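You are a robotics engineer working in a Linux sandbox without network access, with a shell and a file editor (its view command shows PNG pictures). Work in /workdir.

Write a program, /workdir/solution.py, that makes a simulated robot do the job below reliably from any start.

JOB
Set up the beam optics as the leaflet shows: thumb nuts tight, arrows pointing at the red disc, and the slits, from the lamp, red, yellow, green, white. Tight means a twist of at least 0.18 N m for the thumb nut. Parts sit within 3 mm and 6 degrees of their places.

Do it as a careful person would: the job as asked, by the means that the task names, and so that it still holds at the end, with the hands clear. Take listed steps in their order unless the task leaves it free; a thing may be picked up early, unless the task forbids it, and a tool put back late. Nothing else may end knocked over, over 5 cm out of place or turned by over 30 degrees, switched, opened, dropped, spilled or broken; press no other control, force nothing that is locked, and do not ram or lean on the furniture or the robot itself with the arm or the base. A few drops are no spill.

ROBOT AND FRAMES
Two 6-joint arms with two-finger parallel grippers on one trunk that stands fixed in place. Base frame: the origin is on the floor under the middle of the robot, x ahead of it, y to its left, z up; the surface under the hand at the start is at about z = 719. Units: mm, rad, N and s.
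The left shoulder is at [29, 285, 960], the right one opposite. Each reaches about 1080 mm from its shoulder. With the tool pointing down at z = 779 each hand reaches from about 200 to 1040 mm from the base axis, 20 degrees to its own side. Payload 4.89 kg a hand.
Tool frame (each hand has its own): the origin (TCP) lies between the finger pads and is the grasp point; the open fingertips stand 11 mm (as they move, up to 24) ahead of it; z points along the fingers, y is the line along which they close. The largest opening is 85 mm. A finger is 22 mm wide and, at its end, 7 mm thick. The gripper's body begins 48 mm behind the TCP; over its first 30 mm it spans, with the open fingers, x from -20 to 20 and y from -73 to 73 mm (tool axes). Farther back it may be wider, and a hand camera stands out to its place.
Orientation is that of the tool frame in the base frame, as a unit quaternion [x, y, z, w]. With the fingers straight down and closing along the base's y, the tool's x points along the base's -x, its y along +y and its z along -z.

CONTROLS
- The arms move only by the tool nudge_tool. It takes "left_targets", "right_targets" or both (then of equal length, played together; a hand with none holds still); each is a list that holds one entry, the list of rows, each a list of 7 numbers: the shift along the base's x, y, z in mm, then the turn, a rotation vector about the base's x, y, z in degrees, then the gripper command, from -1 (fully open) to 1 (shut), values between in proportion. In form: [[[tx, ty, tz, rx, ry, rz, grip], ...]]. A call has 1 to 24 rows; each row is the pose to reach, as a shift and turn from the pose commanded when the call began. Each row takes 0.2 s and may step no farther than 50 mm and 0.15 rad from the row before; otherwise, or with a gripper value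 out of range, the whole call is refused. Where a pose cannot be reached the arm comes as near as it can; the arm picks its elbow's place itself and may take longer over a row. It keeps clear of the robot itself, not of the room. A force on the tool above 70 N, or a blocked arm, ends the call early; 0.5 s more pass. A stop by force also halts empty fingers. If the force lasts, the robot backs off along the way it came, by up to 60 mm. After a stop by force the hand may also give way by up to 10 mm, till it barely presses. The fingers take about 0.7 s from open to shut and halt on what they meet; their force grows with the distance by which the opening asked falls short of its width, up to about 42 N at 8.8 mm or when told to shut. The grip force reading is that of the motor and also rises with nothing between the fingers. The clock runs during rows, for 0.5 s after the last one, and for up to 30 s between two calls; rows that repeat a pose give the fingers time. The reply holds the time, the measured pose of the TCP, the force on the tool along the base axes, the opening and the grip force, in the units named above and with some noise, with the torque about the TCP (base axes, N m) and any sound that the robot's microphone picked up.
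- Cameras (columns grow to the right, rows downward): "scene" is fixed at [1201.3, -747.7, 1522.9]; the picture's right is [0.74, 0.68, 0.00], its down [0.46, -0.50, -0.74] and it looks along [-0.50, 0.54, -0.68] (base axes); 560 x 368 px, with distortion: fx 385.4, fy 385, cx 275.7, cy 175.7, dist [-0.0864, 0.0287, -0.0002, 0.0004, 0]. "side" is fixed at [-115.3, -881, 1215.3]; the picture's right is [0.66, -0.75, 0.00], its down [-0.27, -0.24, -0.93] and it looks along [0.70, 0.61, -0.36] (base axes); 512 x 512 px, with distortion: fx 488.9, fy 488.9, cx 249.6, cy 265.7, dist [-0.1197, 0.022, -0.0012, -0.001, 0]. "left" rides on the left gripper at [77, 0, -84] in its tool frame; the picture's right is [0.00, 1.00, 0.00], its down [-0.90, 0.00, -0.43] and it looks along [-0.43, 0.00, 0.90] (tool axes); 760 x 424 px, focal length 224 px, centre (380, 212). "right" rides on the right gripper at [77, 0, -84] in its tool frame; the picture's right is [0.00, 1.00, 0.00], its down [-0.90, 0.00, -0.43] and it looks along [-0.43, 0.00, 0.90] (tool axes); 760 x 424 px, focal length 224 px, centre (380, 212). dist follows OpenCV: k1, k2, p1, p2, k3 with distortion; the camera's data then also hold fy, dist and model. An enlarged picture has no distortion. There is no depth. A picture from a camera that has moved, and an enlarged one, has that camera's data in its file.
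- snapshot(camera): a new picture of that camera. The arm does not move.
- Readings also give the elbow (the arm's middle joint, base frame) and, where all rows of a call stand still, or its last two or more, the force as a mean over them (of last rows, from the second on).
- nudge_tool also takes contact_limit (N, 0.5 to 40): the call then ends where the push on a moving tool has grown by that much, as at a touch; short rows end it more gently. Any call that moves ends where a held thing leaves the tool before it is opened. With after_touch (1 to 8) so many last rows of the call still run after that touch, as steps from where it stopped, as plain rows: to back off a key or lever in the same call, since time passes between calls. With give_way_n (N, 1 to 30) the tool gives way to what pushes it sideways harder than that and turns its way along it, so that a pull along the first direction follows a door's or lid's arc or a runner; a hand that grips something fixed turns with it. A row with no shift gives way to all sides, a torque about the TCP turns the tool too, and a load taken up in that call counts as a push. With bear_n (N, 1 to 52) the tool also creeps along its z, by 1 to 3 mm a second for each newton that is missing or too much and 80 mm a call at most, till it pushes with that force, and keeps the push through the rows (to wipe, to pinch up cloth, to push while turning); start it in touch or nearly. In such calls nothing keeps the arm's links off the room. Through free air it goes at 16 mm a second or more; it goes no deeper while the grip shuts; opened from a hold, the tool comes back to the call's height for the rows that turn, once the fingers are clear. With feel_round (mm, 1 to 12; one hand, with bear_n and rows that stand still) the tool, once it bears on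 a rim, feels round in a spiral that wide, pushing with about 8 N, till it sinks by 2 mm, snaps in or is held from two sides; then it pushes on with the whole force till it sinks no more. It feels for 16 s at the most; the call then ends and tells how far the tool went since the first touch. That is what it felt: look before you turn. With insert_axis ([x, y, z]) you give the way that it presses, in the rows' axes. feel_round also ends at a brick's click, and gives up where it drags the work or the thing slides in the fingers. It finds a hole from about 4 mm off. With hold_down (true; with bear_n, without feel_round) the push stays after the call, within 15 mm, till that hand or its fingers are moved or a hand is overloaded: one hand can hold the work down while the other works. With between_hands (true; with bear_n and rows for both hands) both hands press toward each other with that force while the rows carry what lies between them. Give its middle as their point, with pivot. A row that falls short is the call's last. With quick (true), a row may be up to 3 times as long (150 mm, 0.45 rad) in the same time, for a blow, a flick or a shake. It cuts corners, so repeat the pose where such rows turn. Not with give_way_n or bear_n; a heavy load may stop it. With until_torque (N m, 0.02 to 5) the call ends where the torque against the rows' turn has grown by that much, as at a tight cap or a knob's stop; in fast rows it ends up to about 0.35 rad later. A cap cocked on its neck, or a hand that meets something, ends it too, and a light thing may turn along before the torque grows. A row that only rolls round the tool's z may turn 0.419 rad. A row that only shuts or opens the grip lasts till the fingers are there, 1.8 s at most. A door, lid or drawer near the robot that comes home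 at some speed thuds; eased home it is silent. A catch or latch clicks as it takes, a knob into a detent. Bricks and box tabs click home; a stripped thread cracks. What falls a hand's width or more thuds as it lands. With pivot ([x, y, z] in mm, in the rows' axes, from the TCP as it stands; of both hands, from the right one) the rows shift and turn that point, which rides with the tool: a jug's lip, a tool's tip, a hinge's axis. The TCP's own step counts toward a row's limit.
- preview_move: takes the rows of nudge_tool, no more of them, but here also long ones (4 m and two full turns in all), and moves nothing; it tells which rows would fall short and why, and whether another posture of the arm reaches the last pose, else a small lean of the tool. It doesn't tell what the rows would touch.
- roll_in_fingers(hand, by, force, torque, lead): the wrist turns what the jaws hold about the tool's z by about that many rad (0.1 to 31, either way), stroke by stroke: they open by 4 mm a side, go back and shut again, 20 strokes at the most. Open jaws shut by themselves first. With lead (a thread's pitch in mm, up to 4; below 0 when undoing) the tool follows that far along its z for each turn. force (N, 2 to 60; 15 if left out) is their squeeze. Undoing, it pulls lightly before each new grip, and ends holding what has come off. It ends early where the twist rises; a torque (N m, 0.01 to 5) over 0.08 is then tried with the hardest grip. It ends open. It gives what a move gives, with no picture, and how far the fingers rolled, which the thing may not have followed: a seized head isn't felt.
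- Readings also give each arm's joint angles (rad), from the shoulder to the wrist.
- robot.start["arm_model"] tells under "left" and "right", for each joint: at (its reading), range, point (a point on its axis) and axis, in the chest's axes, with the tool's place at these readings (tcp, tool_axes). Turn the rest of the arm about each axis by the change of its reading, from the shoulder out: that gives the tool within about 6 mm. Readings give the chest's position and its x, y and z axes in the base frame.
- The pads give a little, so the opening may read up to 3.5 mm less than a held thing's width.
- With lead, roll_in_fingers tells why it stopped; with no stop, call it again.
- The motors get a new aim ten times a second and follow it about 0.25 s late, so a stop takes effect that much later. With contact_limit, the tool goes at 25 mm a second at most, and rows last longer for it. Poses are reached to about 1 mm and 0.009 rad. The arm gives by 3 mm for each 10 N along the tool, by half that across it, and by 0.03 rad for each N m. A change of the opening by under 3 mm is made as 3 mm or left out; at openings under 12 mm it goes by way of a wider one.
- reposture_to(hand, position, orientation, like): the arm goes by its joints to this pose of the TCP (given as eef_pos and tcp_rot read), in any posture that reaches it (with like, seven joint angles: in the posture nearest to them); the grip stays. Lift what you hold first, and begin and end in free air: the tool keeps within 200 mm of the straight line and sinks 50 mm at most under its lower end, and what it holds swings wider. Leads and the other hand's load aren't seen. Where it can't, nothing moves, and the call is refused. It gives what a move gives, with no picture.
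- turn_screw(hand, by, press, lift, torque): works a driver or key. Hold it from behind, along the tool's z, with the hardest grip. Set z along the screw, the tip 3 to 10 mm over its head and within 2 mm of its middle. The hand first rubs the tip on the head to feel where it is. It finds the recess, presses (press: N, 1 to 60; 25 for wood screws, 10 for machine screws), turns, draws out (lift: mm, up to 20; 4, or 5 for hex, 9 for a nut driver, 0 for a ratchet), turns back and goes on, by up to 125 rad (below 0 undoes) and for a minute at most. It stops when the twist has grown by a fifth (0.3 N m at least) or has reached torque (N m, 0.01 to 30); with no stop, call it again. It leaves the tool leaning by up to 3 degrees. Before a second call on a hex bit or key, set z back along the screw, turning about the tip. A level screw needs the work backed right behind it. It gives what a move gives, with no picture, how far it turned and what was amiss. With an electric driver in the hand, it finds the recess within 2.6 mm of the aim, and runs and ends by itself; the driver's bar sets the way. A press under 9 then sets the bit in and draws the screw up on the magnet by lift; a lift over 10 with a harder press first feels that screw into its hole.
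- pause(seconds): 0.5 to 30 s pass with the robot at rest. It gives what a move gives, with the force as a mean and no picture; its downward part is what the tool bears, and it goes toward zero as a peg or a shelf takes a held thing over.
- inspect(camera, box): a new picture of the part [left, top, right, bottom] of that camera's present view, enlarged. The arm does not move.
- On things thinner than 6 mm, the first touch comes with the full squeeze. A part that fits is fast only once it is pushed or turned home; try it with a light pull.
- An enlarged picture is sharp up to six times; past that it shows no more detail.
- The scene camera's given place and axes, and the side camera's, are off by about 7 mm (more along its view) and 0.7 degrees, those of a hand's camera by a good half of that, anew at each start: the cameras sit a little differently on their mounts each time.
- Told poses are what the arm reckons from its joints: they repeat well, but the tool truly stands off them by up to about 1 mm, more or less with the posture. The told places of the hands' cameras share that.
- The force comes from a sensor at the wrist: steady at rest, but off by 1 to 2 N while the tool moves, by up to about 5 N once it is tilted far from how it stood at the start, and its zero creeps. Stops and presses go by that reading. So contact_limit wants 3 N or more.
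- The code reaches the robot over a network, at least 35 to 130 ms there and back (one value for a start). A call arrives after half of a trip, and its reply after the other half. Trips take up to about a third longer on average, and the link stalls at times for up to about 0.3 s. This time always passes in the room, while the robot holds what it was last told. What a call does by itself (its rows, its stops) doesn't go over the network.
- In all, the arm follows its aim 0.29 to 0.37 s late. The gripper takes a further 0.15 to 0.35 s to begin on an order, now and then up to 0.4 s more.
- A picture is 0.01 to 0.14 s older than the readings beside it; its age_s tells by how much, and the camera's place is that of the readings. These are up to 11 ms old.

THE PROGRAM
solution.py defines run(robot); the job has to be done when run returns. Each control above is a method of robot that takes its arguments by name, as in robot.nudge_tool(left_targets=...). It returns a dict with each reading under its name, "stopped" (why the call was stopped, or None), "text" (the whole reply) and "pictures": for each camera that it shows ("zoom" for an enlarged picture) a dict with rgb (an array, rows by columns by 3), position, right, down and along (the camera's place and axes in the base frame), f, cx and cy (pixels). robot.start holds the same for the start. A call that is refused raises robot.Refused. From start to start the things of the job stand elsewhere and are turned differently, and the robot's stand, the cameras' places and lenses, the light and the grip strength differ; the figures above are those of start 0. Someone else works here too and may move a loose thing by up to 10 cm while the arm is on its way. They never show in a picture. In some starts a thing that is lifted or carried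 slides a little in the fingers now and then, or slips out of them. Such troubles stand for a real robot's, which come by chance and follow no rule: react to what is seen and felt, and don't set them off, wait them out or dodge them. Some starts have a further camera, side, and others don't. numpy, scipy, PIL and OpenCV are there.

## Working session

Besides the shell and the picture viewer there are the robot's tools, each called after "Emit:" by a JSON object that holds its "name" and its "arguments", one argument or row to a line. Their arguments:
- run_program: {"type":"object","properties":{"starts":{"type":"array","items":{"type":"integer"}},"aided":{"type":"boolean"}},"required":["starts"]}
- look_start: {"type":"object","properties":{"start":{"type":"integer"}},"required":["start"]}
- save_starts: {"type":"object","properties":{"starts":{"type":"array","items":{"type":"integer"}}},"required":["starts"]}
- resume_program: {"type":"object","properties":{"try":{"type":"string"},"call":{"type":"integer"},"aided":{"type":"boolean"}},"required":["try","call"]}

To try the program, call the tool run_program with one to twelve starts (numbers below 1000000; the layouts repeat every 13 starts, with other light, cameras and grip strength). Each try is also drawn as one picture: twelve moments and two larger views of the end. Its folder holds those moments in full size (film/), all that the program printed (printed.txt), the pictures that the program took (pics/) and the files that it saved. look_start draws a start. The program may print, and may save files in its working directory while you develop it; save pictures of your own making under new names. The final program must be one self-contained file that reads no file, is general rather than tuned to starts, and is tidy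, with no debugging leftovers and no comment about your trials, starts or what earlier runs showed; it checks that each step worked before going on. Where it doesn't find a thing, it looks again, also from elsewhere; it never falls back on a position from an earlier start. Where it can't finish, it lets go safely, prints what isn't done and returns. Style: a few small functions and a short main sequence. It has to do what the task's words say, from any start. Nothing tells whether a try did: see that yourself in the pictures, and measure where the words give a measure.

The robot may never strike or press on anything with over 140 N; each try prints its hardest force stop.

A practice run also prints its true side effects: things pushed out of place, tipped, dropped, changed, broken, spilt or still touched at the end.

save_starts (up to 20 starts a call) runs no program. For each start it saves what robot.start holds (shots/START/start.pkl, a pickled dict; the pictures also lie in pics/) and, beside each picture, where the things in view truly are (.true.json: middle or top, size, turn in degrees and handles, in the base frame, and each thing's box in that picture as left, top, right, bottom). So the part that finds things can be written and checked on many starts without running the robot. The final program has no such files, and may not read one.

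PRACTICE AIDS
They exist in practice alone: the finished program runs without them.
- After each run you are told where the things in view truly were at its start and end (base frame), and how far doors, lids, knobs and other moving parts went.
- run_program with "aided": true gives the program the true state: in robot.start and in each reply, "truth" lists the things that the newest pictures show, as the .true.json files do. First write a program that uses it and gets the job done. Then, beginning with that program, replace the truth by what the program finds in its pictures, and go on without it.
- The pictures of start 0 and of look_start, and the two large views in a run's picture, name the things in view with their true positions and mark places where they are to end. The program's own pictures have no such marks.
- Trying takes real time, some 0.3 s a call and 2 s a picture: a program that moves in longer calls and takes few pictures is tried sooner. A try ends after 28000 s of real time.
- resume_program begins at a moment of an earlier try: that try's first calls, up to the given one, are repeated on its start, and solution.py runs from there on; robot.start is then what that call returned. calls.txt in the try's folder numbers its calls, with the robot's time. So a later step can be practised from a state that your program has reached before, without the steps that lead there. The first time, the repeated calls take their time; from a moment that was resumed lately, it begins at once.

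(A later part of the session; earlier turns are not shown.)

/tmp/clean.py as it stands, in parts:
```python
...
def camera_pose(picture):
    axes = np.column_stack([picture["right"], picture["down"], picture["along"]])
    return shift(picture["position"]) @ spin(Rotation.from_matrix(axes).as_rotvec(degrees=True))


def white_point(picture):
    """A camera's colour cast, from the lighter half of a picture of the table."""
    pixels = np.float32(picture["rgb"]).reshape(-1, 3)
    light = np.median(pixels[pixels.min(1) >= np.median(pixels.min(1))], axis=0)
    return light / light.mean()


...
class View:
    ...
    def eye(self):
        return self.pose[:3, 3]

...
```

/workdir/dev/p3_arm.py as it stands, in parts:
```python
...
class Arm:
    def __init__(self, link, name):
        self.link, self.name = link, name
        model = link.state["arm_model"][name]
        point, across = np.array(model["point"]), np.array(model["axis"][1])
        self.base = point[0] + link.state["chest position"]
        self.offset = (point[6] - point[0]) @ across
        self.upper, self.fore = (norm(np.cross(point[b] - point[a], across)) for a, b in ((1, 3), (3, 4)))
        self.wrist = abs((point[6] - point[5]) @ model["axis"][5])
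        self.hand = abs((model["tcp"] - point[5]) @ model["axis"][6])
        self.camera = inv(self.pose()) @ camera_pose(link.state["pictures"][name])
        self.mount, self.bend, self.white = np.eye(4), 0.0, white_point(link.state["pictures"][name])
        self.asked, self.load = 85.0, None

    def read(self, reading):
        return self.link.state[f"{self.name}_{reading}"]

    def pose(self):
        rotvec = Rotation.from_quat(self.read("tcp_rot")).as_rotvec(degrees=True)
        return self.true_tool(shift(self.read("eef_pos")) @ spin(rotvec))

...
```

```bash
cd /workdir; python - <<'E'
p='dev/p3_arm.py'; s=open(p).read()
a='''        self.camera = inv(self.pose()) @ camera_pose(link.state["pictures"][name])\n'''
b='''        self.mount, self.bend, self.white = np.eye(4), 0.0, white_point(link.state["pictures"][name])\n'''
assert a+b in s
open(p,'w').write(s.replace(a+b,b+a))
E
cat dev/p1_geom.py
```

```text
"""Sets up the beam optics on their rail, in the order of the leaflet.

Parts are found by fitting edge models to pictures from the hand cameras. A small planner picks the arm
and the grasp, with a stop on the table where a part has to be turned over or passed to the other arm.
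Lengths are in mm and angles in degrees; a pose is a 4 x 4 matrix.
"""
import itertools
from collections import namedtuple
from dataclasses import dataclass, field
from functools import cached_property, lru_cache
from operator import itemgetter

import cv2
import numpy as np
from numpy.linalg import inv, norm
from scipy import ndimage
from scipy.optimize import least_squares
from scipy.spatial import ConvexHull
from scipy.spatial.transform import Rotation

X, Y, Z = np.eye(3)
first = itemgetter(0)


class Trouble(Exception):
    """A step did not work out."""


# ---------------------------------------------------------------- poses

def shift(*offset):
    T = np.eye(4)
    T[:3, 3] = np.ravel(offset)
    return T


def spin(rotvec, about=(0, 0, 0)):
    """A turn by a rotation vector in degrees, about a point."""
    T = np.eye(4)
    T[:3, :3] = cv2.Rodrigues(np.radians(np.asarray(rotvec, float)))[0]
    T[:3, 3] = about - T[:3, :3] @ about
    return T


def placed(T, position):
    return shift(position - T[:3, 3]) @ T


def apply(T, points):
    return np.asarray(points) @ T[:3, :3].T + T[:3, 3]


def unit(v):
    return v / np.maximum(norm(v, axis=-1, keepdims=True), 1e-9)


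def turn_between(A, B):
    """The rotation vector that takes pose A's axes to pose B's."""
    return Rotation.from_matrix(B[:3, :3] @ A[:3, :3].T).as_rotvec(degrees=True)


def angle(a, b):
    return np.degrees(np.arctan2(norm(np.cross(a, b)), np.dot(a, b)))


def swing(a, b):
    """The shortest rotation vector that takes direction a to direction b."""
    return unit(np.cross(a, b) + 1e-8 * X) * angle(a, b)


# ---------------------------------------------------------------- shapes

class Solid:
    """A convex body."""

    def __init__(self, corners, planes=None, painted=True):
        self.corners, self.painted = np.asarray(corners, float), painted
        self.planes = np.unique(ConvexHull(corners).equations.round(4), axis=0) if planes is None else planes

    def moved(self, T, scale):
        normals = self.planes[:, :3] @ T[:3, :3].T
        planes = np.column_stack([normals, self.planes[:, 3] * scale - normals @ T[:3, 3]])
        return Solid(apply(T, self.corners * scale), planes, self.painted)

    def distance(self, points):
        return (points @ self.planes[:, :3].T + self.planes[:, 3]).max(-1)

    def hides(self, points, eye, margin):
        near = points @ self.planes[:, :3].T + self.planes[:, 3] - margin
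        rate = eye @ self.planes[:, :3].T + self.planes[:, 3] - margin - near
        crossing = -near / np.where(rate == 0, 1e-9, rate)
        enter, leave = np.where(rate < 0, crossing, 0).max(1), np.where(rate < 0, 1, crossing).min(1)
        return np.maximum(enter, 0) < np.minimum(leave, 1)


@dataclass(eq=False)
class Shape:
    """Solids, and samples of their edges: point, direction and, along a round wall, the wall's normal."""
    solids: list = field(default_factory=list)
    edges: np.ndarray = field(default_factory=lambda: np.zeros((0, 9)))

    def __add__(self, other):
        return Shape(self.solids + other.solids, np.vstack([self.edges, other.edges]))

    def moved(self, T=np.eye(4), scale=1.0):
        R, e = T[:3, :3], self.edges
        return Shape([s.moved(T, scale) for s in self.solids],
                     np.hstack([apply(T, e[:, :3] * scale), e[:, 3:6] @ R.T, e[:, 6:] @ R.T]))

    def corners(self):
        return np.vstack([s.corners for s in self.solids])

    def distance(self, points):
        return np.min([s.distance(points) for s in self.solids], axis=0)

    def hides(self, points, eye, margin):
        hidden = np.zeros(len(points), bool)
        for solid in self.solids:
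            hidden |= solid.hides(points, eye, margin)
        return hidden

    def edges_seen(self, eye):
        sight = unit(eye - self.edges[:, :3])
        edges = self.edges[(abs((sight * self.edges[:, 6:]).sum(1)) < np.sin(np.pi / SIDES))
                           & (abs((sight * self.edges[:, 3:6]).sum(1)) < 0.95)]
        return edges[~self.hides(edges[:, :3], eye, -0.15)]


SIDES = 32


def line(a, b, normal=(0, 0, 0), step=2.0):
    a, b = np.asarray(a, float), np.asarray(b, float)
    count = int(norm(b - a) / step)
    along = (np.arange(count)[:, None] + 0.5) / max(count, 1)
    return Shape([], np.hstack([a + along * (b - a), np.tile([*unit(b - a), *normal], (count, 1))]))


def outline(corners, step=2.0):
    return sum((line(a, b, step=step) for a, b in zip(corners, np.roll(corners, -1, 0))), Shape())


def rectangle(length, width, z, x=0.0):
    return np.array([[x + i * length / 2, j * width / 2, z] for i, j in ((1, 1), (-1, 1), (-1, -1), (1, -1))])


def polygon(radius, z, x=0.0, sides=SIDES):
    a = np.arange(sides) * 2 * np.pi / sides
    return np.column_stack([x + radius * np.cos(a), radius * np.sin(a), np.full(sides, z)])


def circle(radius, z, x=0.0):
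    count = max(16, int(radius * 3.5))
    tangents = np.cross(Z, polygon(1, 0, 0, count))
    return Shape([], np.hstack([polygon(radius, z, x, count), tangents, np.zeros((count, 3))]))


def chamfered(low, high, foot, bevel):
    """Heights and insets of the rings of a body whose lower and upper edges may be chamfered."""
    return sorted({(low, foot), (low + foot, 0), (high - bevel, 0), (high, bevel)})


def block(length, width, low, high, x=0.0, foot=0.0, bevel=0.0, painted=True):
    rings = [rectangle(length - 2 * inset, width - 2 * inset, z, x) for z, inset in chamfered(low, high, foot, bevel)]
    uprights = map(line, rectangle(length, width, low + foot, x), rectangle(length, width, high - bevel, x))
    return sum([*map(outline, rings[bool(foot):]), *uprights], Shape([Solid(np.vstack(rings), painted=painted)]))


def drum(radius, low, high, x=0.0, foot=0.0, bevel=0.0):
    rings = [(radius - inset, z, x) for z, inset in chamfered(low, high, foot, bevel)]
    wall = map(line, polygon(radius, low + foot, x), polygon(radius, high - bevel, x), polygon(1, 0))
    solid = Solid(np.vstack([polygon(*ring) for ring in rings]))
    return sum([*(circle(*ring) for ring in rings[bool(foot):]), *wall], Shape([solid]))


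def on_face(drawing, x, z):
    """Stands a flat drawing up on the face at x, with its middle at height z."""
    return drawing.moved(shift(x, 0, z) @ spin(90 * Y))


def both_ends(shape):
    return shape + shape.moved(spin(180 * Z))


# ---------------------------------------------------------------- the kit, drawn at scale 1

RAIL_HEIGHT, KEY_X, STUD_X, STUD_TOP, SOCKET_X = 21.5, 124, 72, 25.5, 235
TABLE_LEVEL, LEAFLET_SLOPE = 719, 62
HOLE_X, POCKET_X, SLOT_X, TAB = 51.5, -52.2, (-23.5, 2.5), 9


def rail_shape():
    """The origin is the middle of the top face; x runs from the lamp to the sensor, y toward the leaflet."""
    plate = Shape(block(530, 72, -RAIL_HEIGHT, 0, painted=False).solids) + outline(rectangle(529.6, 71.6, 0), 4)
    socket = block(49.2, 53.4, 0, 13, SOCKET_X, bevel=1) + outline(rectangle(43, 47.1, 13, SOCKET_X))
    end = socket + block(128, 12, 0, 4, KEY_X, bevel=1) + drum(2.95, 4, STUD_TOP, STUD_X, bevel=0.6)
    return plate + both_ends(end) + drum(16, 0, 11.4) + circle(8.7, 11.4)


def housing_shape():
    side = np.array([(-67.5, 22, 0), (67.5, 22, 0), (67.5, 22, TAB), (12.5, 22, TAB), (12.5, 22, 47.1), (-67.5, 22, 47.1)])
    edges = [outline(side), outline(side - 44 * Y), circle(3.5, TAB, HOLE_X)]
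    edges += [line(corner, corner - 44 * Y) for corner in side]
    edges += [outline(rectangle(length, 30.8, 46.5, x)) for x, length in zip((POCKET_X, *SLOT_X), (20.8, 3.8, 3.8))]
    edges += [on_face(circle(7.8, 0), x, 33.2) for x in (-67.5, 12.5)]
    return sum(edges, Shape((block(80, 44, 0, 46.5, -27.5) + block(135, 44, 0, TAB)).solids))


def nut_shape():
    return drum(12.8, 6, 22) + drum(8.5, 0, 6) + circle(3.6, 22) + circle(3.6, 0)


def collimator_shape():
    return block(20, 30, 0, 50, foot=0.9, bevel=0.6) + both_ends(on_face(outline(rectangle(18, 20, 0)), 10, 13.4))


def card_shape(slit):
    blade = Shape(block(3, 30, 0, 32.3, painted=False).solids, block(3, 30, 0.9, 32.3).edges)
    return block(11.4, 29.5, 32.3, 53.7) + blade + both_ends(on_face(outline(rectangle(slit, 14, 0)), 1.5, 14))


def lamp_shape():
    half = [(2, 9), (2, 3), (-14, 3)]
    arrow = [(x, y, 62) for x, y in [(16, 0)] + half + [(x, -y) for x, y in half[::-1]]]
    lens = on_face(circle(9.5, 0) + circle(6.8, 0), 21.7, 32)
    return block(40, 44, 0, 62, foot=0.9, bevel=1.5) + outline(arrow) + lens


def table_shape():
    return drum(28.5, 11, 25) + drum(7.5, 0, 11) + circle(26.2, 25)


def disc_shape():
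    return drum(24.9, 0, 12, foot=0.7) + circle(12.5, 12)


def leaflet_shape():
    """The origin is the middle of the front edge of its foot; the printed panels lean back toward +y."""
    stand = Solid([(x, y, z) for x in (-210, 210) for y, z in ((0, 0), (141.3, 265.7), (193, 0))])
    lines = [line((x, 10, 0), (x, 275, 0), step=8) for x in (-203, -67.5, 67.5, 203)]
    lines += [line((-203, y, 0), (203, y, 0), step=8) for y in (10, 99.5, 187.5, 275)]
    face = sum(lines, outline(rectangle(420, 301, 0) + 150.5 * Y, 6))
    return Shape([stand]) + face.moved(spin(LEAFLET_SLOPE * X))


def fingertip(opening):
    """How far the fingertips stand ahead of the TCP: they swing on parallel links."""
    return np.sqrt(57.15 ** 2 - (opening / 2 - 5.2) ** 2) - 32.6


@lru_cache(None)
def hand_shape(opening):
    """Pads, finger backs, linkage, palm, body, camera and wrist in the tool frame, each with eight corners."""
    def box(xs, ys, zs):
        return Solid(list(itertools.product(xs, ys, zs)))
    half, tip = opening / 2, fingertip(opening)
    finger = [box((-11, 11), (half, half + 7), (tip - 38, tip)), box((-8, 8), (half + 7, half + 13), (tip - 42, tip - 6))]
    link = Solid([(i * x, y, z) for i in (-1, 1) for x, ys, z in
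                  ((23, (0, 60 + 0.3 * half), tip - 96), (15, (half, half + 30), tip - 42)) for y in ys])
    body = [box((-20, 20), (-40, 40), (-78, -48)), box((-56, 40), (-42, 42), (-130, -73)),
            box((40, 100), (-16, 16), (-130, -81)), box((-42, 42), (-42, 42), (-300, -130))]
    return both_ends(Shape(finger)) + both_ends(Shape([link])) + Shape(body)
```

```bash
cd /workdir; cat dev/p2_vision.py
```

```text
# ---------------------------------------------------------------- pictures

HUES = {"red": (-30, 20), "orange": (2, 42), "yellow": (22, 80), "green": (105, 166), "teal": (166, 206),
        "blue": (206, 244), "purple": (244, 300)}


def camera_pose(picture):
    axes = np.column_stack([picture["right"], picture["down"], picture["along"]])
    return shift(picture["position"]) @ spin(Rotation.from_matrix(axes).as_rotvec(degrees=True))


def white_point(picture):
    """A camera's colour cast, from the lighter half of a picture of the table."""
    pixels = np.float32(picture["rgb"]).reshape(-1, 3)
    light = np.median(pixels[pixels.min(1) >= np.median(pixels.min(1))], axis=0)
    return light / light.mean()


def sample(image, pixels):
    pixels = np.float32(pixels)
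    return cv2.remap(image, pixels[..., 0], pixels[..., 1], cv2.INTER_LINEAR, borderMode=cv2.BORDER_REPLICATE)


@dataclass(eq=False)
class View:
    """A picture from a hand's camera, with that hand as something that may be in the way."""
    image: np.ndarray
    pose: np.ndarray
    f: float
    centre: np.ndarray
    hand: Shape

    @classmethod
    def taken(cls, picture, arm):
        hand = Shape(hand_shape(round(arm.read("opening"))).solids[:7]).moved(arm.pose())
        image = cv2.GaussianBlur(np.float32(picture["rgb"] / arm.white), (0, 0), 0.8)
        centre = np.array([picture["cx"], picture["cy"]]) - 0.5
        return cls(image, arm.true_camera(camera_pose(picture)), picture["f"], centre, hand)

    @property
    def eye(self):
        return self.pose[:3, 3]

    def pixels(self, points):
        local = (points - self.eye) @ self.pose[:3, :3]
        return local[..., :2] / np.maximum(local[..., 2:], 1) * self.f + self.centre

    def rays(self, pixels):
        flat = (pixels - self.centre) / self.f
        return unit(np.concatenate([flat, np.ones_like(flat[..., :1])], -1) @ self.pose[:3, :3].T)

    def at_height(self, pixels, z):
        rays = self.rays(pixels)
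        return self.eye + rays * (z - self.eye[2]) / np.minimum(rays[..., 2:], -0.01)

    def frames(self, points):
        pixels = self.pixels(points)
        return ((pixels > 3) & (pixels < np.array(self.image.shape[1::-1]) - 4)).all(-1)

    def trace(self, shape, cover=None):
        """The shape's edge samples in sight, with their pixels and their directions in the picture."""
        edges = shape.edges_seen(self.eye)
        edges = edges[self.frames(edges[:, :3])]
        if cover is not None:
            edges = edges[~self.hand.hides(edges[:, :3], self.eye, 1.5) & ~cover.hides(edges[:, :3], self.eye, -0.5)]
        pixels = self.pixels(edges[:, :3])
        return edges, pixels, unit(self.pixels(edges[:, :3] + 0.1 * edges[:, 3:6]) - pixels)

    def matches(self, shape, reach, cover):
        """Edge samples in sight, and for each the normal of the plane through the eye and the picture's edge
        next to it; that normal is zero where the picture has no edge within reach."""
        edges, pixels, along = self.trace(shape, cover)
        if not len(edges):
            return edges[:, :3], edges[:, :3]
        across = along[:, ::-1] * (1, -1)
        radius = max(2, int(reach * self.f / np.median(norm(edges[:, :3] - self.eye, axis=1))) + 1)
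        steps = np.arange(-radius - 2, radius + 3)
        left, middle, right = (sample(self.image, pixels[:, None] + steps[:, None] * across[:, None] + k * along[:, None])
                               for k in (-1.5, 0, 1.5))
        profile = (left + middle + right) / 3
        slope = norm(profile[:, 2:] - profile[:, :-2], axis=2) / 2
        before, here, after = slope[:, :-2], slope[:, 1:-1], slope[:, 2:]
        peak = (here > before) & (here >= after) & (here > self.grain) & (here > 0.7 * norm(left - right, axis=2)[:, 2:-2])
        offset = steps[2:-2] + peak * 0.5 * (before - after) / np.minimum(before - 2 * here + after, -1e-6)
        best = np.arange(len(edges)), (peak * np.sqrt(here) * np.exp(-(offset / (0.7 * radius)) ** 2)).argmax(1)
        normals = unit(np.cross(self.rays(pixels + offset[best][:, None] * across), edges[:, 3:6]))
        return edges[:, :3], normals * peak[best][:, None]

    @cached_property
    def grain(self):
        """The slope of brightness that noise seldom reaches."""
        return 1 + 1.3 * np.median(norm(self.image[::4, 2::4] - self.image[::4, :-2:4], axis=2))

    @cached_property
    def hsv(self):
        return cv2.split(cv2.cvtColor(self.image, cv2.COLOR_RGB2HSV))

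    def mask(self, colour):
        hue, saturation, value = self.hsv
        if colour in HUES:
            low, high = HUES[colour]
            return ((hue - low) % 360 < high - low) & (saturation > 0.27) & (value > 25)
        light = (saturation < 0.27) & (value > 0.55 * np.percentile(value[::4, ::4], 75))
        return light if colour == "white" else ~light

    @cached_property
    def strokes(self):
        """Thin edges as a field of doubled directions, in which clutter cancels out."""
        dx, dy = (cv2.Sobel(self.image, cv2.CV_32F, *order) for order in ((1, 0), (0, 1)))
        thin = cv2.Canny(np.int16(dx), np.int16(dy), 6 * self.grain, 12 * self.grain, L2gradient=True) > 0
        doubled = unit(np.dstack([(dy * dy - dx * dx).sum(2), -2 * (dx * dy).sum(2)])) * thin[..., None]
        blurred = 3.3 * cv2.GaussianBlur(doubled, (0, 0), 1.3)
        return blurred / np.maximum(norm(blurred, axis=2, keepdims=True), 1)

    def flattened(self, plane, half, step):
        """The same view, as seen square on to a plane's middle at so many mm a pixel."""
        pose = placed(plane @ spin(180 * X), self.eye)
        count, middle = int(half / step), apply(inv(pose), plane[:3, 3])
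        flat = View(np.empty((2 * count + 1,) * 2), pose, middle[2] / step, count - middle[:2] / step, self.hand)
        flat.image = sample(self.image, flat.pixels_in(self))
        return flat

    def pixels_in(self, other):
        """Where each of its pixels lies in another view from the same place."""
        return other.pixels(self.eye + 100 * self.rays(np.indices(self.image.shape[1::-1]).T))


# ---------------------------------------------------------------- recognising

@dataclass(eq=False)
class Thing:
    """Something to be recognised; it looks the same in so many turns about its z, and ROUND means any."""
    name: str
    shape: Shape
    colour: str
    turns: int = 1
    pose: np.ndarray = None

    def at(self, T=None):
        return self.shape.moved(self.pose if T is None else T)

    @cached_property
    def bounds(self):
        return np.array([self.shape.corners().min(0), self.shape.corners().max(0)])

    def middle(self, T=None):
        return apply(self.pose if T is None else T, self.bounds.mean(0))

    @cached_property
    def radius(self):
        return norm(self.shape.corners() - self.bounds.mean(0), axis=1).max()


def together(things):
    return sum((thing.at() for thing in things), Shape())


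ROUND, TILE = 24, 200

# How firmly a fit keeps to the pose that it began with: along x, y and z, then about them.
FREE, LEVEL, UPRIGHT = 0.05 * np.eye(6), np.diag([0.05, 0.05, 0.05, 1e5, 1e5, 0.05]), np.diag([1, 1, 30, 1e5, 1e5, 10])
ON_TABLE, BETWEEN_PADS = np.diag([0.05, 0.05, 30, 30, 30, 0.05]), np.diag([2, 2, 2, 30, 0.5, 30])


def silhouette(view, solids):
    inside = np.zeros(view.image.shape[:2], np.float32)
    for solid in solids:
        corners = np.clip(view.pixels(solid.corners), -9000, 9000)
        cv2.fillConvexPoly(inside, cv2.convexHull(np.int32(16 * corners)), 1, shift=4)
    return inside


def grown(image, size):
    return cv2.dilate(image, np.ones((size, size)))


def stencil(view, shape, colour, known=Shape()):
    """Weights that add up to 1 over a colour's mask, where it fills the shape's silhouette and ends there."""
    bare = [solid for solid in shape.solids if colour in HUES and not solid.painted]
    inside = silhouette(view, [solid for solid in shape.solids if solid not in bare])
    rim = (colour != "white") * (grown(inside, 7) - grown(inside, 3))
    inside *= 1 - 0.9 * silhouette(view, bare)
    return inside / max(inside.sum(), 1) - rim / max(rim.sum(), 1) * (1 - silhouette(view, known.solids))


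@lru_cache(4)
def explained(view, cover):
    """The pixels at which a view has edges anyway, as they are those of known things."""
    _, pixels, along = view.trace(cover)
    marks, reach = np.zeros(view.image.shape[:2], np.float32), view.f / 300
    cv2.polylines(marks, np.int32(16 * np.stack([pixels - reach * along, pixels + reach * along], 1)), False, 1, shift=4)
    return grown(marks, 5 if reach > 2 else 3)


class Search:
    """Slides a thing's outline and colour over some views, within a plane and leaving some solids aside."""

    def __init__(self, thing, views, plane, radius, step, cover=Shape(), aside=Shape()):
        self.thing, self.plane, self.step, self.reach = thing, plane, step, int(radius / step)
        self.views = [view.flattened(plane, radius + 1.1 * thing.radius + 4 * step, step) for view in views]
        self.layers = [np.dstack([view.strokes, view.mask(thing.colour)]).astype(np.float32) for view in self.views]
        for view, flat, layers in zip(views, self.views, self.layers):
            layers[grown(silhouette(flat, [solid for solid in aside.solids if solid.painted]), 5) > 0] = 0
            layers[grown(sample(explained(view, cover), flat.pixels_in(view)), 3) > 0.5, :2] *= 0.3

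    def scores(self, T):
        shape, total, r = self.thing.at(T), 0, self.reach
        for view, layers in zip(self.views, self.layers):
            _, pixels, along = view.trace(shape)
            (x, y), (column, row) = along.T, np.int32(pixels.round()).T
            template = np.zeros_like(layers)
            np.add.at(template, (row, column), np.column_stack([x * x - y * y, 2 * x * y, 0 * x]) / (len(x) + 10))
            template[..., 2] = 0.5 * stencil(view, shape, self.thing.colour)
            total += cv2.matchTemplate(layers, template[r:-r, r:-r], cv2.TM_CCORR)
        return total / len(self.views)

    def slide(self, T):
        """The best score, and the pose shifted to where it has that."""
        T = shift(-self.plane[:3, :2] @ apply(inv(self.plane), self.thing.middle(T))[:2]) @ T
        _, score, _, at = cv2.minMaxLoc(self.scores(T))
        return score, shift(self.plane[:3, :2] @ ((np.array(at) - self.reach) * (self.step, -self.step))) @ T

    def ranked(self, poses):
        return sorted(map(self.slide, poses), key=first, reverse=True)


def fit(shape, T, views, reaches=(3, 2, 1.5, 1, 0.7), cover=Shape(), stiffness=FREE):
    """Moves a pose until the shape's edges lie on those of the pictures."""
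    start, own_middle = T, shape.edges[:, :3].mean(0)
    for reach in reaches:
        middle, moved, slopes, gaps = apply(T, own_middle), shape.moved(T), [], []
        for view in views:
            points, normals = view.matches(moved, reach, cover)
            slopes.append(np.hstack([normals, np.radians(np.cross(points - middle, normals))]))
            gaps.append(((points - view.eye) * normals).sum(1))
        slopes, gaps, step = np.vstack(slopes), np.concatenate(gaps), np.zeros(6)
        drift = np.concatenate([middle - apply(start, own_middle), turn_between(start, T)])
        for softness in (1.0, 0.6, 0.4, 0.4):
            weighted = slopes.T / (1 + ((gaps + slopes @ step) / (softness * reach)) ** 2) ** 2
            step = -np.linalg.solve(weighted @ slopes + stiffness, weighted @ gaps + stiffness @ drift)
        T = shift(step[:3]) @ spin(step[3:], middle) @ T
    return T


def support(shape, views, cover):
    """How many of the shape's edge samples the pictures bear out, and how many they could."""
    found = []
    for view in views:
        tolerance = max(0.8, 1.3 * norm(shape.edges[0, :3] - view.eye) / view.f)
        points, normals = view.matches(shape, tolerance, cover)
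        borne_out = normals.any(1) & (abs(((points - view.eye) * normals).sum(1)) < tolerance)
        column, row = np.int32(view.pixels(points).round()).T
        found.extend(borne_out[explained(view, cover)[row, column] == 0])
    return sum(found), len(found)


Match = namedtuple("Match", "evidence likeness pose")
NO_MATCH = Match(-np.inf, 0, None)


def judged(thing, T, views, cover):
    """How well views bear out the edges and the colour of a thing in a pose: as a sum, and as a share."""
    shape, plane = thing.at(T), shift(thing.middle(T))
    flats = [view.flattened(plane, 1.3 * thing.radius + 5, 1) for view in views]
    tint = max((stencil(flat, shape, thing.colour, cover) * flat.mask(thing.colour)).sum() for flat in flats)
    weight = np.clip(tint / 0.7, 0, 1) ** 2
    found, count = support(shape, views, cover)
    return Match(weight * (found - 0.4 * count), weight * found / (count + 20), T)


def resting(thing, spot, step=15, leans=(0 * Z,)):
    """The poses in which a thing may lie, or lean on something, with its middle over a spot."""
    for down in (-Z, Z, X, Y, -X, -Y)[:{1: 6, 2: 4, ROUND: 3}[thing.turns]]:
        for yaw, lean in itertools.product(np.arange(0, 360 / thing.turns if down[2] else 360, step), leans):
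            T = spin(yaw * Z) @ spin(lean) @ spin(swing(down, -Z)) @ shift(-thing.bounds.mean(0))
            yield shift(spot - apply(T, thing.shape.corners())[:, 2].min() * Z) @ T


def lookalikes(thing, T):
    """The poses in which a thing takes up nearly the same box."""
    size, kept = np.ptp(thing.bounds, axis=0), {}
    for turn in sorted(Rotation.create_group("O"), key=Rotation.magnitude):
        R = turn.as_matrix().round()
        if abs(abs(R) @ size - size).max() < 5:
            front = {1: R[:, 0], 2: abs(R[:, 0]), ROUND: ()}[thing.turns]
            kept.setdefault((*R[:, 2], *front), T @ spin(turn.as_rotvec(degrees=True), thing.bounds.mean(0)))
    return list(kept.values())


def climb(search, best):
    """Lifts and tips a scored pose for as long as that suits the views better."""
    for _ in range(7):
        changes = [spin(6 * axis, search.thing.middle(best[1])) for axis in (X, Y, Z)] + [shift(0, 0, 3)]
        better = search.ranked(way @ best[1] for change in changes for way in (change, inv(change)))[0]
        if better[0] < best[0] + 0.003:
            break
        best = better
    return best[1]


def apart(thing, found, count, gap):
    """The best few of some scored poses that keep a gap between them."""
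    kept = []
    for item in sorted(found, key=first, reverse=True):
        if len(kept) < count and all(norm(thing.middle(item[1]) - thing.middle(T)) > gap for _, T in kept):
            kept.append(item)
    return kept


def glimpses(thing, spot, radius, view, cover, aside, leans=(0 * Z,)):
    """Scored rough poses of a thing round a spot on the table, from one view."""
    plane, step = shift(spot + 0.5 * np.ptp(thing.bounds, axis=0).min() * Z), np.clip(thing.radius / 22, 1.3, 2.5)
    search = Search(thing, [view], plane, radius, step, cover, aside)
    coloured = search.layers[0][..., 2].sum() * step ** 2
    return search.ranked(resting(thing, spot, leans=leans)) if coloured > 0.08 * thing.radius ** 2 else []


def polished(thing, T, views, cover, stiffness=FREE):
    return judged(thing, fit(thing.shape, T, views, (3, 3, 2, 2, 1.5, 1, 0.7), cover, stiffness), views, cover)


def perches(thing, known):
    """Heights over the table at which to look for a thing, each with the known things to leave aside there."""
    alike = together(other for other in known if other.colour in (thing.colour, "printed"))
    return [(0, together(known)), (30, alike), (60, alike)]


def recognise(thing, spot, radius, views, known, guesses=()):
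    """The best match for a thing: near a guessed pose, or else lying or leaning round a spot on the table."""
    def possible(match):
        points = thing.at(match.pose).edges[:, :3]
        height, buried = points[:, 2].min() - spot[2], cover.distance(thing.middle(match.pose)) < -5
        return height > -5 and (height < 32 or cover.distance(points).min() < 4) and not buried

    def best_of(poses):
        return max([NO_MATCH, *filter(possible, (polished(thing, T, views, cover) for T in poses))], key=first)

    def search_near(T):
        return Search(thing, views, shift(thing.middle(T)), 24, np.clip(thing.radius / 24, 1, 2), cover)

    def best_way_round(T):
        if T is None:
            return NO_MATCH
        search = search_near(T)
        return best_of([T] + [search.ranked(shift(0, 0, z) @ twin for z in (0, -6, 6, 11))[0][1]
                              for twin in lookalikes(thing, T)])
    if not views:
        return NO_MATCH
    cover = together(known)
    best = max([NO_MATCH, *map(best_way_round, guesses)], key=first)
    for lean, (lift, aside) in itertools.product((0, 18, 40), perches(thing, known)):
        if best.likeness > (0.7 if lean or lift else 0.8):
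            break
        leans = polygon(lean, 0, sides=6 if lean else 1)
        borne = not lift or cover.distance(spot + lift * Z) < radius + thing.radius
        rough = glimpses(thing, spot + lift * Z, radius, views[0], cover, aside, leans) if borne else []
        if rough:
            search = search_near(rough[0][1])
            rough = search.ranked(shift(0, 0, z) @ T for _, T in rough[:8 + 5 * len(leans)] for z in (0, 10, 20))
            best = max(best, best_way_round(best_of(climb(search, found) for found in rough[:3]).pose), key=first)
    return best


def sightings(thing, tiles, known):
    """Matches for a thing in views of tiles of the table, the most promising first."""
    cover = together(known)
    for lift, aside in perches(thing, known):
        found = []
        for spot, view in tiles:
            for score, T in apart(thing, glimpses(thing, spot + lift * Z, 0.6 * TILE, view, cover, aside), 4, 3):
                T = fit(thing.shape, T, [view], (3, 2, 1), cover, 3 * FREE)
                if not lift or cover.distance(thing.middle(T)) < thing.radius:
                    found.append((score + judged(thing, T, [view], cover).likeness, T))
        for _, T in apart(thing, found, 2 if lift else 4, thing.radius):
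            spot, corners = np.append(thing.middle(T)[:2], tiles[0][0][2]), thing.at(T).corners()
            views = [view for _, view in tiles if view.frames(corners).mean() > 0.7]
            views.sort(key=lambda view: angle(view.eye - spot, Z) - 100 * view.frames(corners).mean())
            yield recognise(thing, spot, 0.6 * thing.radius, views[:3], known)


def seek(thing, tiles, known):
    """The likely poses of a thing in views of tiles of the table, the best first."""
    found = []
    for match in sightings(thing, tiles, known):
        found += [(match.likeness, match.pose)] * bool(match.likeness > 0.2)
        if match.likeness > 0.7:
            break
    if max([0] + [f[0] for f in found]) < 0.65 or len(tiles) < 9: print(f"  sweep {thing.name}", [f"{s:.2f} {describe(thing, T)}" for s, T in found])  # DEBUG
    return [T for _, T in apart(thing, found, 3, thing.radius)]


def ridges(views, spot, half, known):
    """Points along the rims of boards and racks round a spot, at the height where the views agree on them."""
    def steps(view, points, across):
        """How sharply it gets brighter across some points, and how bright it is there."""
        grey = np.log(view.image.mean(2) + 10)
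        far_low, low, high, far_high = (sample(grey, view.pixels(points + k * across)) for k in (-2.4, -0.8, 0.8, 2.4))
        covered = sample(grown(silhouette(view, known.solids + view.hand.solids), 11), view.pixels(points)) > 0
        usual = np.median(sample(grey, view.pixels(ground[::8, ::8])))
        return (high - low - (far_high - far_low) / 3) * (view.frames(points) & ~covered), far_high - usual
    flat = views[0].flattened(shift(spot), half, 1)
    ground = flat.at_height(np.indices(flat.image.shape[:2]).T, spot[2])
    dy, dx = np.gradient(cv2.GaussianBlur(flat.image.mean(2), (0, 0), 0.7))
    thin = cv2.Canny(np.int16(20 * dx), np.int16(20 * dy), 30, 60, L2gradient=True) > 0
    thin[0, 0] = True
    levels, across = spot[2] + np.arange(-5.0, 76), unit(np.dstack([dx, -dy, 0 * dx])[thin])
    points = flat.at_height(np.argwhere(thin)[:, None, ::-1], levels[:, None])
    (sharp, bright), *others = (steps(view, points, across[:, None]) for view in views)
    votes = np.mean([np.sqrt(np.clip(s / np.maximum(sharp, 0.02), 0, 1)) * np.exp(-((b - bright) / 0.2) ** 2)
                     for s, b in others], axis=0)
    points, votes, across = (a[(sharp[:, 5] > 0.045) & (bright[:, 5] > -0.12)] for a in (points, votes, across))
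    gaps = points[:, None, 5] - points[:, 5]
    in_line = (norm(gaps, axis=2) < 15) & (abs((gaps * across).sum(2)) < 1.5) & (across @ across.T > 0.95)
    pooled = in_line @ votes / np.maximum(in_line.sum(1, keepdims=True), 12)
    rims, sure = points[np.arange(len(points)), (pooled - levels / 400).argmax(1)], pooled.max(1) > 0.35
    return np.vstack([(rims + inward * across)[sure] for inward in (0.5, 4, 8)])
```

```bash
cd /workdir; cat dev/p4_bench.py dev/p5_find.py
```

```text
# ---------------------------------------------------------------- keeping clear

CELL, MAP_CORNER, MAP_SIZE = 2.0, np.array([100.0, -1100.0]), (700, 1100)


def cells(points):
    index = np.clip(np.rint((points[..., :2] - MAP_CORNER) / CELL).astype(int), 0, np.subtract(MAP_SIZE, 1))
    return index[..., 0], index[..., 1]


def carried(poses, points):
    """Where points of the tool frame are in each of some tool poses."""
    return points @ poses[:, :3, :3].transpose(0, 2, 1) + poses[:, None, :3, 3]


@lru_cache(None)
def hand_points(opening):
    """Lattices of points in the fingers, and in the rest of the hand."""
    shares = np.linspace((1, 0), (0, 1), 4)
    points = np.kron(np.kron(shares, shares), shares) @ [solid.corners for solid in hand_shape(opening).solids]
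    return np.vstack(points[:4]), np.vstack(points[4:])


class Terrain:
    """A map of heights: the ground, and the tops of some shapes on it."""

    def __init__(self, ground, shape):
        self.heights, self.grown = ground.copy(), {}
        for solid in shape.solids:
            rows, columns = (np.arange(index.min(), index.max() + 1) for index in cells(solid.corners))
            grid = MAP_CORNER + CELL * np.dstack(np.meshgrid(rows, columns, indexing="ij"))
            upward = solid.planes[:, 2] + 1e-7
            z = -(grid @ solid.planes[:, :2].T + solid.planes[:, 3]) / upward
            top, under = z[..., upward > 0].min(-1), z[..., upward < 0].max(-1)
            patch = np.ix_(rows, columns)
            self.heights[patch] = np.maximum(self.heights[patch], top * (top > under))

    def over(self, points, margin):
        """How high the lowest of some points is above whatever lies within a margin of it."""
        if margin not in self.grown:
            form = cv2.MORPH_ELLIPSE if margin < 10 else cv2.MORPH_RECT
            self.grown[margin] = cv2.dilate(self.heights, cv2.getStructuringElement(form, (margin + 1,) * 2))
        return (points[..., 2] - self.grown[margin][cells(points)]).min(-1)

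    def clears(self, arm, poses, opening, margin):
        """Which of some tool poses keep the fingers a margin from everything, and the arm well away."""
        fingers, body = (carried(poses, points) for points in hand_points(round(opening)))
        limbs = arm.limbs(poses)
        return ((self.over(fingers, margin) > 1) & (self.over(body, margin + 6) > 5)
                & (self.over(limbs, 60) > 50) & (self.over(limbs, 20) > 105))


class Bench:
    """The arms, and what is known of the table and the things on it."""

    def __init__(self, robot):
        self.link = Link(robot)
        self.arms = [Arm(self.link, name) for name in ("left", "right")]
        self.level, self.scale, self.rail, self.things, self.fitted = TABLE_LEVEL, 1.0, None, [], []
        self.relief, self.setbacks = np.zeros(MAP_SIZE, np.float32), 0

    def known(self, *left_out):
        return [thing for thing in self.things if thing.pose is not None and thing not in left_out]

    def others(self, *left_out):
        return together(self.known(*left_out))

    def terrain(self, *left_out):
        return Terrain(self.relief + np.float32(self.level), self.others(*left_out))

    def note(self, points):
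        """Remembers points on something that stands on the table."""
        points = points[points[:, 2] > self.level + 6]
        np.maximum.at(self.relief, cells(points), points[:, 2] - self.level)

    def park(self, arm):
        rest = shift(420, 1.45 * arm.base[1], TABLE_LEVEL + 340) @ spin(180 * Y)
        if norm((arm.pose() - rest)[:3, 3]) > 20:
            self.travel(arm, rest)

    def go(self, arm, goal):
        self.park(next(other for other in self.arms if other is not arm))
        self.travel(arm, goal)

    def travel(self, arm, goal):
        """Goes up, across and down, drawing back toward the robot where the leaflet is in the way."""
        start, terrain, routes = arm.pose(), self.terrain(arm.load), []
        lowest = max(start[2, 3], goal[2, 3], self.level + 140)
        for rise, back in itertools.product((0, 50, 110), (0, 100, 200, 320)):
            a, b = (np.array([*T[:2, 3], lowest + rise]) for T in (start, goal))
            front = max(a[0], b[0]) - back
            route = arm.route(start, goal, [a, *(np.minimum(c, (front, np.inf, np.inf)) for c in (a, b)), b])
            tight = sum((~terrain.clears(arm, route[::4], max(arm.asked, arm.read("opening")), margin)).sum() * weight
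                        for margin, weight in ((2, 100), (20, 2)))
            if arm.load:
                edges = apply(inv(start), arm.load.at().edges[::4, :3])
                tight += 20 * (terrain.over(carried(route[::4], edges), 20) < 15).sum()
            routes.append((tight + (rise + back) / 50, route))
        stopped = arm.follow(min(routes, key=first)[1])
        if stopped or norm((arm.pose() - goal)[:3, 3]) > 6:
            raise Trouble(f"the {arm.name} hand did not get there ({stopped})")

    def viewpoints(self, arm, spot, distance, count):
        """A cost, and tool poses that show a spot from as straight above as can be and from some sides."""
        options, terrain = [], self.terrain()
        for tilt, azimuth in [(0, 0), *itertools.product((15, 28, 40, 52), range(0, 360, 30))]:
            sight = apply(spin((azimuth + 130 * self.setbacks) * Z) @ spin(tilt * Y), Z)
            if terrain.over(spot + np.outer(np.arange(130, distance, 10), sight), 20) > 0:
                options += [(abs(roll) / 8 + more / 10 + 2 * max(tilt - 35, 0), sight,
                             arm.aimed(spot + (distance + more) * sight, spot, roll))
                            for roll in (0, 70, -70) for more in (0, 110)]
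        poses = np.reshape([T for _, _, T in options], (-1, 4, 4))
        free = arm.reaches(poses) & terrain.clears(arm, poses, 85, 20) & (poses[:, 2, 3] > self.level + 115)
        options, chosen = list(itertools.compress(options, free)), []
        for _ in range(count * bool(options)):
            chosen.append(min(((cost - spread(sight, [s for _, s, _ in chosen]), sight, T)
                               for cost, sight, T in options), key=first))
        return sum(map(first, chosen)) if chosen else np.inf, [T for _, _, T in chosen]

    def look(self, spot, radius, count=1, distance=260):
        """Views of a spot's surroundings, by the arm that gets the best ones."""
        plans = []
        for arm in self.arms:
            cost, poses = self.viewpoints(arm, spot, distance, count)
            plans.append((cost + norm(spot - arm.base) / 25 + norm(spot - arm.pose()[:3, 3]) / 50, arm, poses))
        _, arm, poses = min(plans, key=first)
        views = []
        for T in poses[::-1]:
            self.go(arm, T)
            views.insert(0, arm.picture(spot, radius))
        return views


def spread(sight, others):
    """What a line of sight adds to those before it; the first had best be upright."""
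    if len(others) < 2:
        return min(angle(sight, others[0]), 45) if others else -2 * angle(sight, Z)
    off_plane = abs(90 - angle(sight, np.cross(*others[:2])))
    return min(angle(sight, other) for other in others) + 0.3 * off_plane + 0.3 * angle(sight, others[-1])


# ---------------------------------------------------------------- finding the rail and the leaflet

def find_rail(bench):
    """Places the rail roughly, from a wide picture by each hand."""
    for lean, sideways in ((15, 0.55), (25, 0.8), (5, 0.4)):
        views, found, plane = [], [], shift(800, 0, bench.level + RAIL_HEIGHT)
        for arm in bench.arms:
            bench.travel(arm, shift(600, sideways * arm.base[1], bench.level + 360) @ spin((180 - lean) * Y))
            views.append(arm.picture())
        for scale in (0.9, 0.95, 1.0, 1.05, 1.1):
            rail = Thing("rail", rail_shape().moved(scale=scale), "dark", 2)
            score, rail.pose = Search(rail, views, plane, 330, 5).ranked(
                plane @ spin(yaw * Z) for yaw in range(-144, -35, 2))[0]
            found.append((score, scale, rail))
        score, bench.scale, rail = max(found, key=first)
        if score > 0.7:
            return rail
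    raise Trouble("the rail was not found")


def sight_rail(bench, rail, arm):
    """From several sides: the camera's told pose, points on the rail, and the planes they were seen in."""
    side = -np.sign(arm.base[1])
    oblique = [(150, (150 * k, -105, 245), roll * k) for k in (1, -1) for roll in (0, 70)]
    for x, eye, roll in [(150, (0, -200, 230), 0), *oblique, (150, (0, -60, 300), 0), (60, (0, -150, 330), 0)]:
        spot = apply(rail.pose, side * x * X)
        bench.go(arm, arm.drawn_in(arm.aimed(apply(rail.pose, side * x * X + eye), spot, roll)))
        view = arm.picture(spot, 130)
        guesses = (rail.pose @ shift(0, 0, z) @ spin(yaw * Z) for z in range(-24, 25, 12) for yaw in (-1.5, 0, 1.5))
        T = Search(rail, [view], rail.pose, 25, 2).ranked(guesses)[0][1]
        T = fit(rail.shape, T, [view], (4, 3, 2, 1.5, 1, 0.7))
        points, normals = view.matches(rail.at(T), 0.7, Shape())
        normals *= abs(((points - view.eye) * normals).sum(1, keepdims=True)) < 0.5
        yield view.pose, apply(inv(T), points) / bench.scale, normals @ view.pose[:3, :3]


def calibrate(bench, rail):
    """Solves for the errors of both cameras' mounts and both wrists, the rail's pose and the size of the kit."""
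    rough, sights = rail.pose, [(arm, *sight) for arm in bench.arms for sight in sight_rail(bench, rail, arm)]

    def adopt(x):
        for arm, errors in zip(bench.arms, (x[:7], x[7:14])):
            arm.mount, arm.bend = shift(errors[:3]) @ spin(errors[3:6]), errors[6]
        rail.pose, bench.scale = rough @ shift(x[14:17]) @ spin(x[17] * Z), x[18]

    def misfit(x):
        adopt(x)
        gaps = [(apply(inv(arm.true_camera(told)) @ rail.pose, bench.scale * points) * normals).sum(1)
                for arm, told, points, normals in sights]
        return np.concatenate(gaps + [x[:14] * np.tile((0.3, 0.3, 0.15, 3, 3, 3, 15), 2)])
    adopt(least_squares(misfit, [0] * 18 + [bench.scale], loss="soft_l1", f_scale=0.5).x)
    bench.level = rail.pose[2, 3] - RAIL_HEIGHT * bench.scale
    return Thing("rail", rail_shape().moved(scale=bench.scale), "dark", 2, rail.pose)


def find_rail_again(bench):
    """Catches up with a rail that has been moved, and with all that is fitted on it."""
    group, plane = [bench.rail] + bench.fitted, bench.rail.pose
    whole, views = Thing("rail", together(group), "dark"), bench.look(plane[:3, 3], 300, distance=400)
    T = Search(whole, views, plane, 130, 3).ranked(spin(yaw * Z) for yaw in range(-30, 31))[0][1]
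    T = fit(whole.shape, T, views, stiffness=UPRIGHT)
    for thing in group:
        thing.pose = T @ thing.pose


def track(bench, host, views, least):
    """Corrects the pose of a host, and of all that is fitted on it, by views that bear out some share of it."""
    group = [host] + [part for part in bench.fitted if host in (part.host, bench.rail)]
    shape, cover = together(group), bench.others(*group)
    T = fit(shape, np.eye(4), views, cover=cover, stiffness=UPRIGHT)
    found, count = support(shape.moved(T), views, cover)
    HOST[:] = [int(found), count, (apply(T, host.middle()) - host.middle()).round(1).tolist(), round(float(turn_between(np.eye(4), T)[2]), 1)]  # DEBUG
    if found < least * count:
        find_rail_again(bench)
        raise Trouble(f"the {host.name} was not where it had been")
    for thing in group:
        thing.pose = T @ thing.pose


def find_leaflet(bench):
    """One view shows where the leaflet is but for its size; that follows from its standing on the table."""
    leaflet, found = Thing("leaflet", leaflet_shape(), "white"), []
    guess = bench.rail.pose @ shift(0, 70, -RAIL_HEIGHT)
    face = guess @ spin(LEAFLET_SLOPE * X) @ shift(0, 150, 0)
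    arm = min(bench.arms, key=lambda a: norm(a.base - face[:3, 3]))
    for x in (0, -90, 90):
        bench.go(arm, arm.drawn_in(arm.aimed(apply(guess, (x, -260, 380)), face[:3, 3], above=24)))
        view = arm.picture()
        guesses = (guess @ shift(0, y, 0) @ spin(yaw * Z) for y in range(-80, 101, 10) for yaw in range(-12, 13, 3))
        found.append((*Search(leaflet, [view], face, 180, 3).ranked(guesses)[0], view))
        if found[-1][0] > 0.9:
            break
    _, T, view = max(found, key=first)
    T = fit(leaflet.shape, T, [view], (5, 3, 3, 2), stiffness=LEVEL)
    size = (view.eye[2] - bench.level - 4) / (view.eye[2] - T[2, 3])
    return Thing("leaflet", leaflet.shape.moved(scale=size), "printed", 1, placed(T, view.eye + size * (T[:3, 3] - view.eye)))


# ---------------------------------------------------------------- finding the parts

def sweep(bench, things, middle, rows, columns):
    """Looks for some things in tiles of the table round a middle. Gives the likely poses of each."""
    tiles, found, middle = [], {}, middle[:2] + 45 * np.sin(bench.setbacks * np.array([1, 2]))
    for j in range(columns):
        for i in range(rows)[::1 - 2 * (j % 2)]:
            offset = bench.rail.pose[:2, :2] @ ((columns - 1) / 2 - j, i - (rows - 1) / 2)
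            spot = np.append(middle + TILE * offset, bench.level)
            tiles += [(spot, view) for view in bench.look(spot, 0.92 * TILE, distance=400)]
    record("sweep", bench, things[-1], [v for _, v in tiles], None, [s for s, _ in tiles])  # DEBUG
    for thing in things:
        thing.pose = None
    for thing in sorted(things, key=lambda t: (t.colour == "white", -t.radius)):
        found[thing] = seek(thing, tiles, bench.known())
        thing.pose = next(iter(found[thing]), None)
    return found


def survey(bench):
    loose = [thing for thing in bench.things[2:] if thing not in bench.fitted]
    return sweep(bench, loose, apply(bench.rail.pose, (30, -85, 0)), 4, 7)


def examine(bench, part):
    """Looks closely at where a part should be, and notes what stands round it. Gives the views if they show it."""
    for _ in range(2):
        middle = part.middle()
        spot, views = np.append(middle[:2], bench.level), bench.look(middle, part.radius + 45, 3)
        record("examine", bench, part, views)  # DEBUG
        guesses = [T for T in (part.pose, part.goal()) if norm((part.middle(T) - middle)[:2]) < 30]
        match = recognise(part, spot, 40, views, bench.known(part), guesses)
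        print(f"  examine {match.likeness:.2f}", describe(part, match.pose))  # DEBUG
        keep(part, match, views)  # DEBUG
        if match.likeness < 0.4:
            return None
        part.pose = match.pose
        if norm(part.middle() - middle) < 18:
            break
    bench.relief[:] = 0
    bench.note(ridges(views, spot, part.radius + 50, bench.others()))
    return views if match.likeness > 0.64 else None


def whereabouts(bench, part):
    """Where a part may be: where it was last, round there, in its seat, or anywhere on the table."""
    if part.pose is not None:
        last = part.middle()
        yield part.pose
        for count in (2, 3):
            yield from sweep(bench, [part], last, count, count)[part]
    yield part.goal()
    yield from survey(bench)[part]


def locate(bench, part):
    """Finds a part, and gives close views of it."""
    for part.pose in whereabouts(bench, part):
        views = examine(bench, part)
        if views:
            return views
    part.pose = None
    raise Trouble("it was not found")


def free_spot(bench):
    """The middle of a wide bare patch of the table, between the arms."""
    middle = np.array([580, 0, bench.level])
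    view, = bench.look(middle, 300, distance=400)
    flat = view.flattened(shift(middle), 320, 2)
    ground = flat.at_height(np.indices(flat.image.shape[:2]).T, bench.level)
    bare = flat.mask("white") & (norm(flat.strokes, axis=2) < 0.3) & view.frames(ground)
    room = 2 * ndimage.distance_transform_edt(bare & (bench.terrain().heights[cells(ground)] < bench.level + 2))
    spot = ground.reshape(-1, 3)[(np.minimum(room, 120) - (norm(ground - middle, axis=2) / 35) ** 2).argmax()]
    dump(flat, [circle(60, 0).moved(shift(spot))], "free", bare)  # DEBUG
    return spot
```

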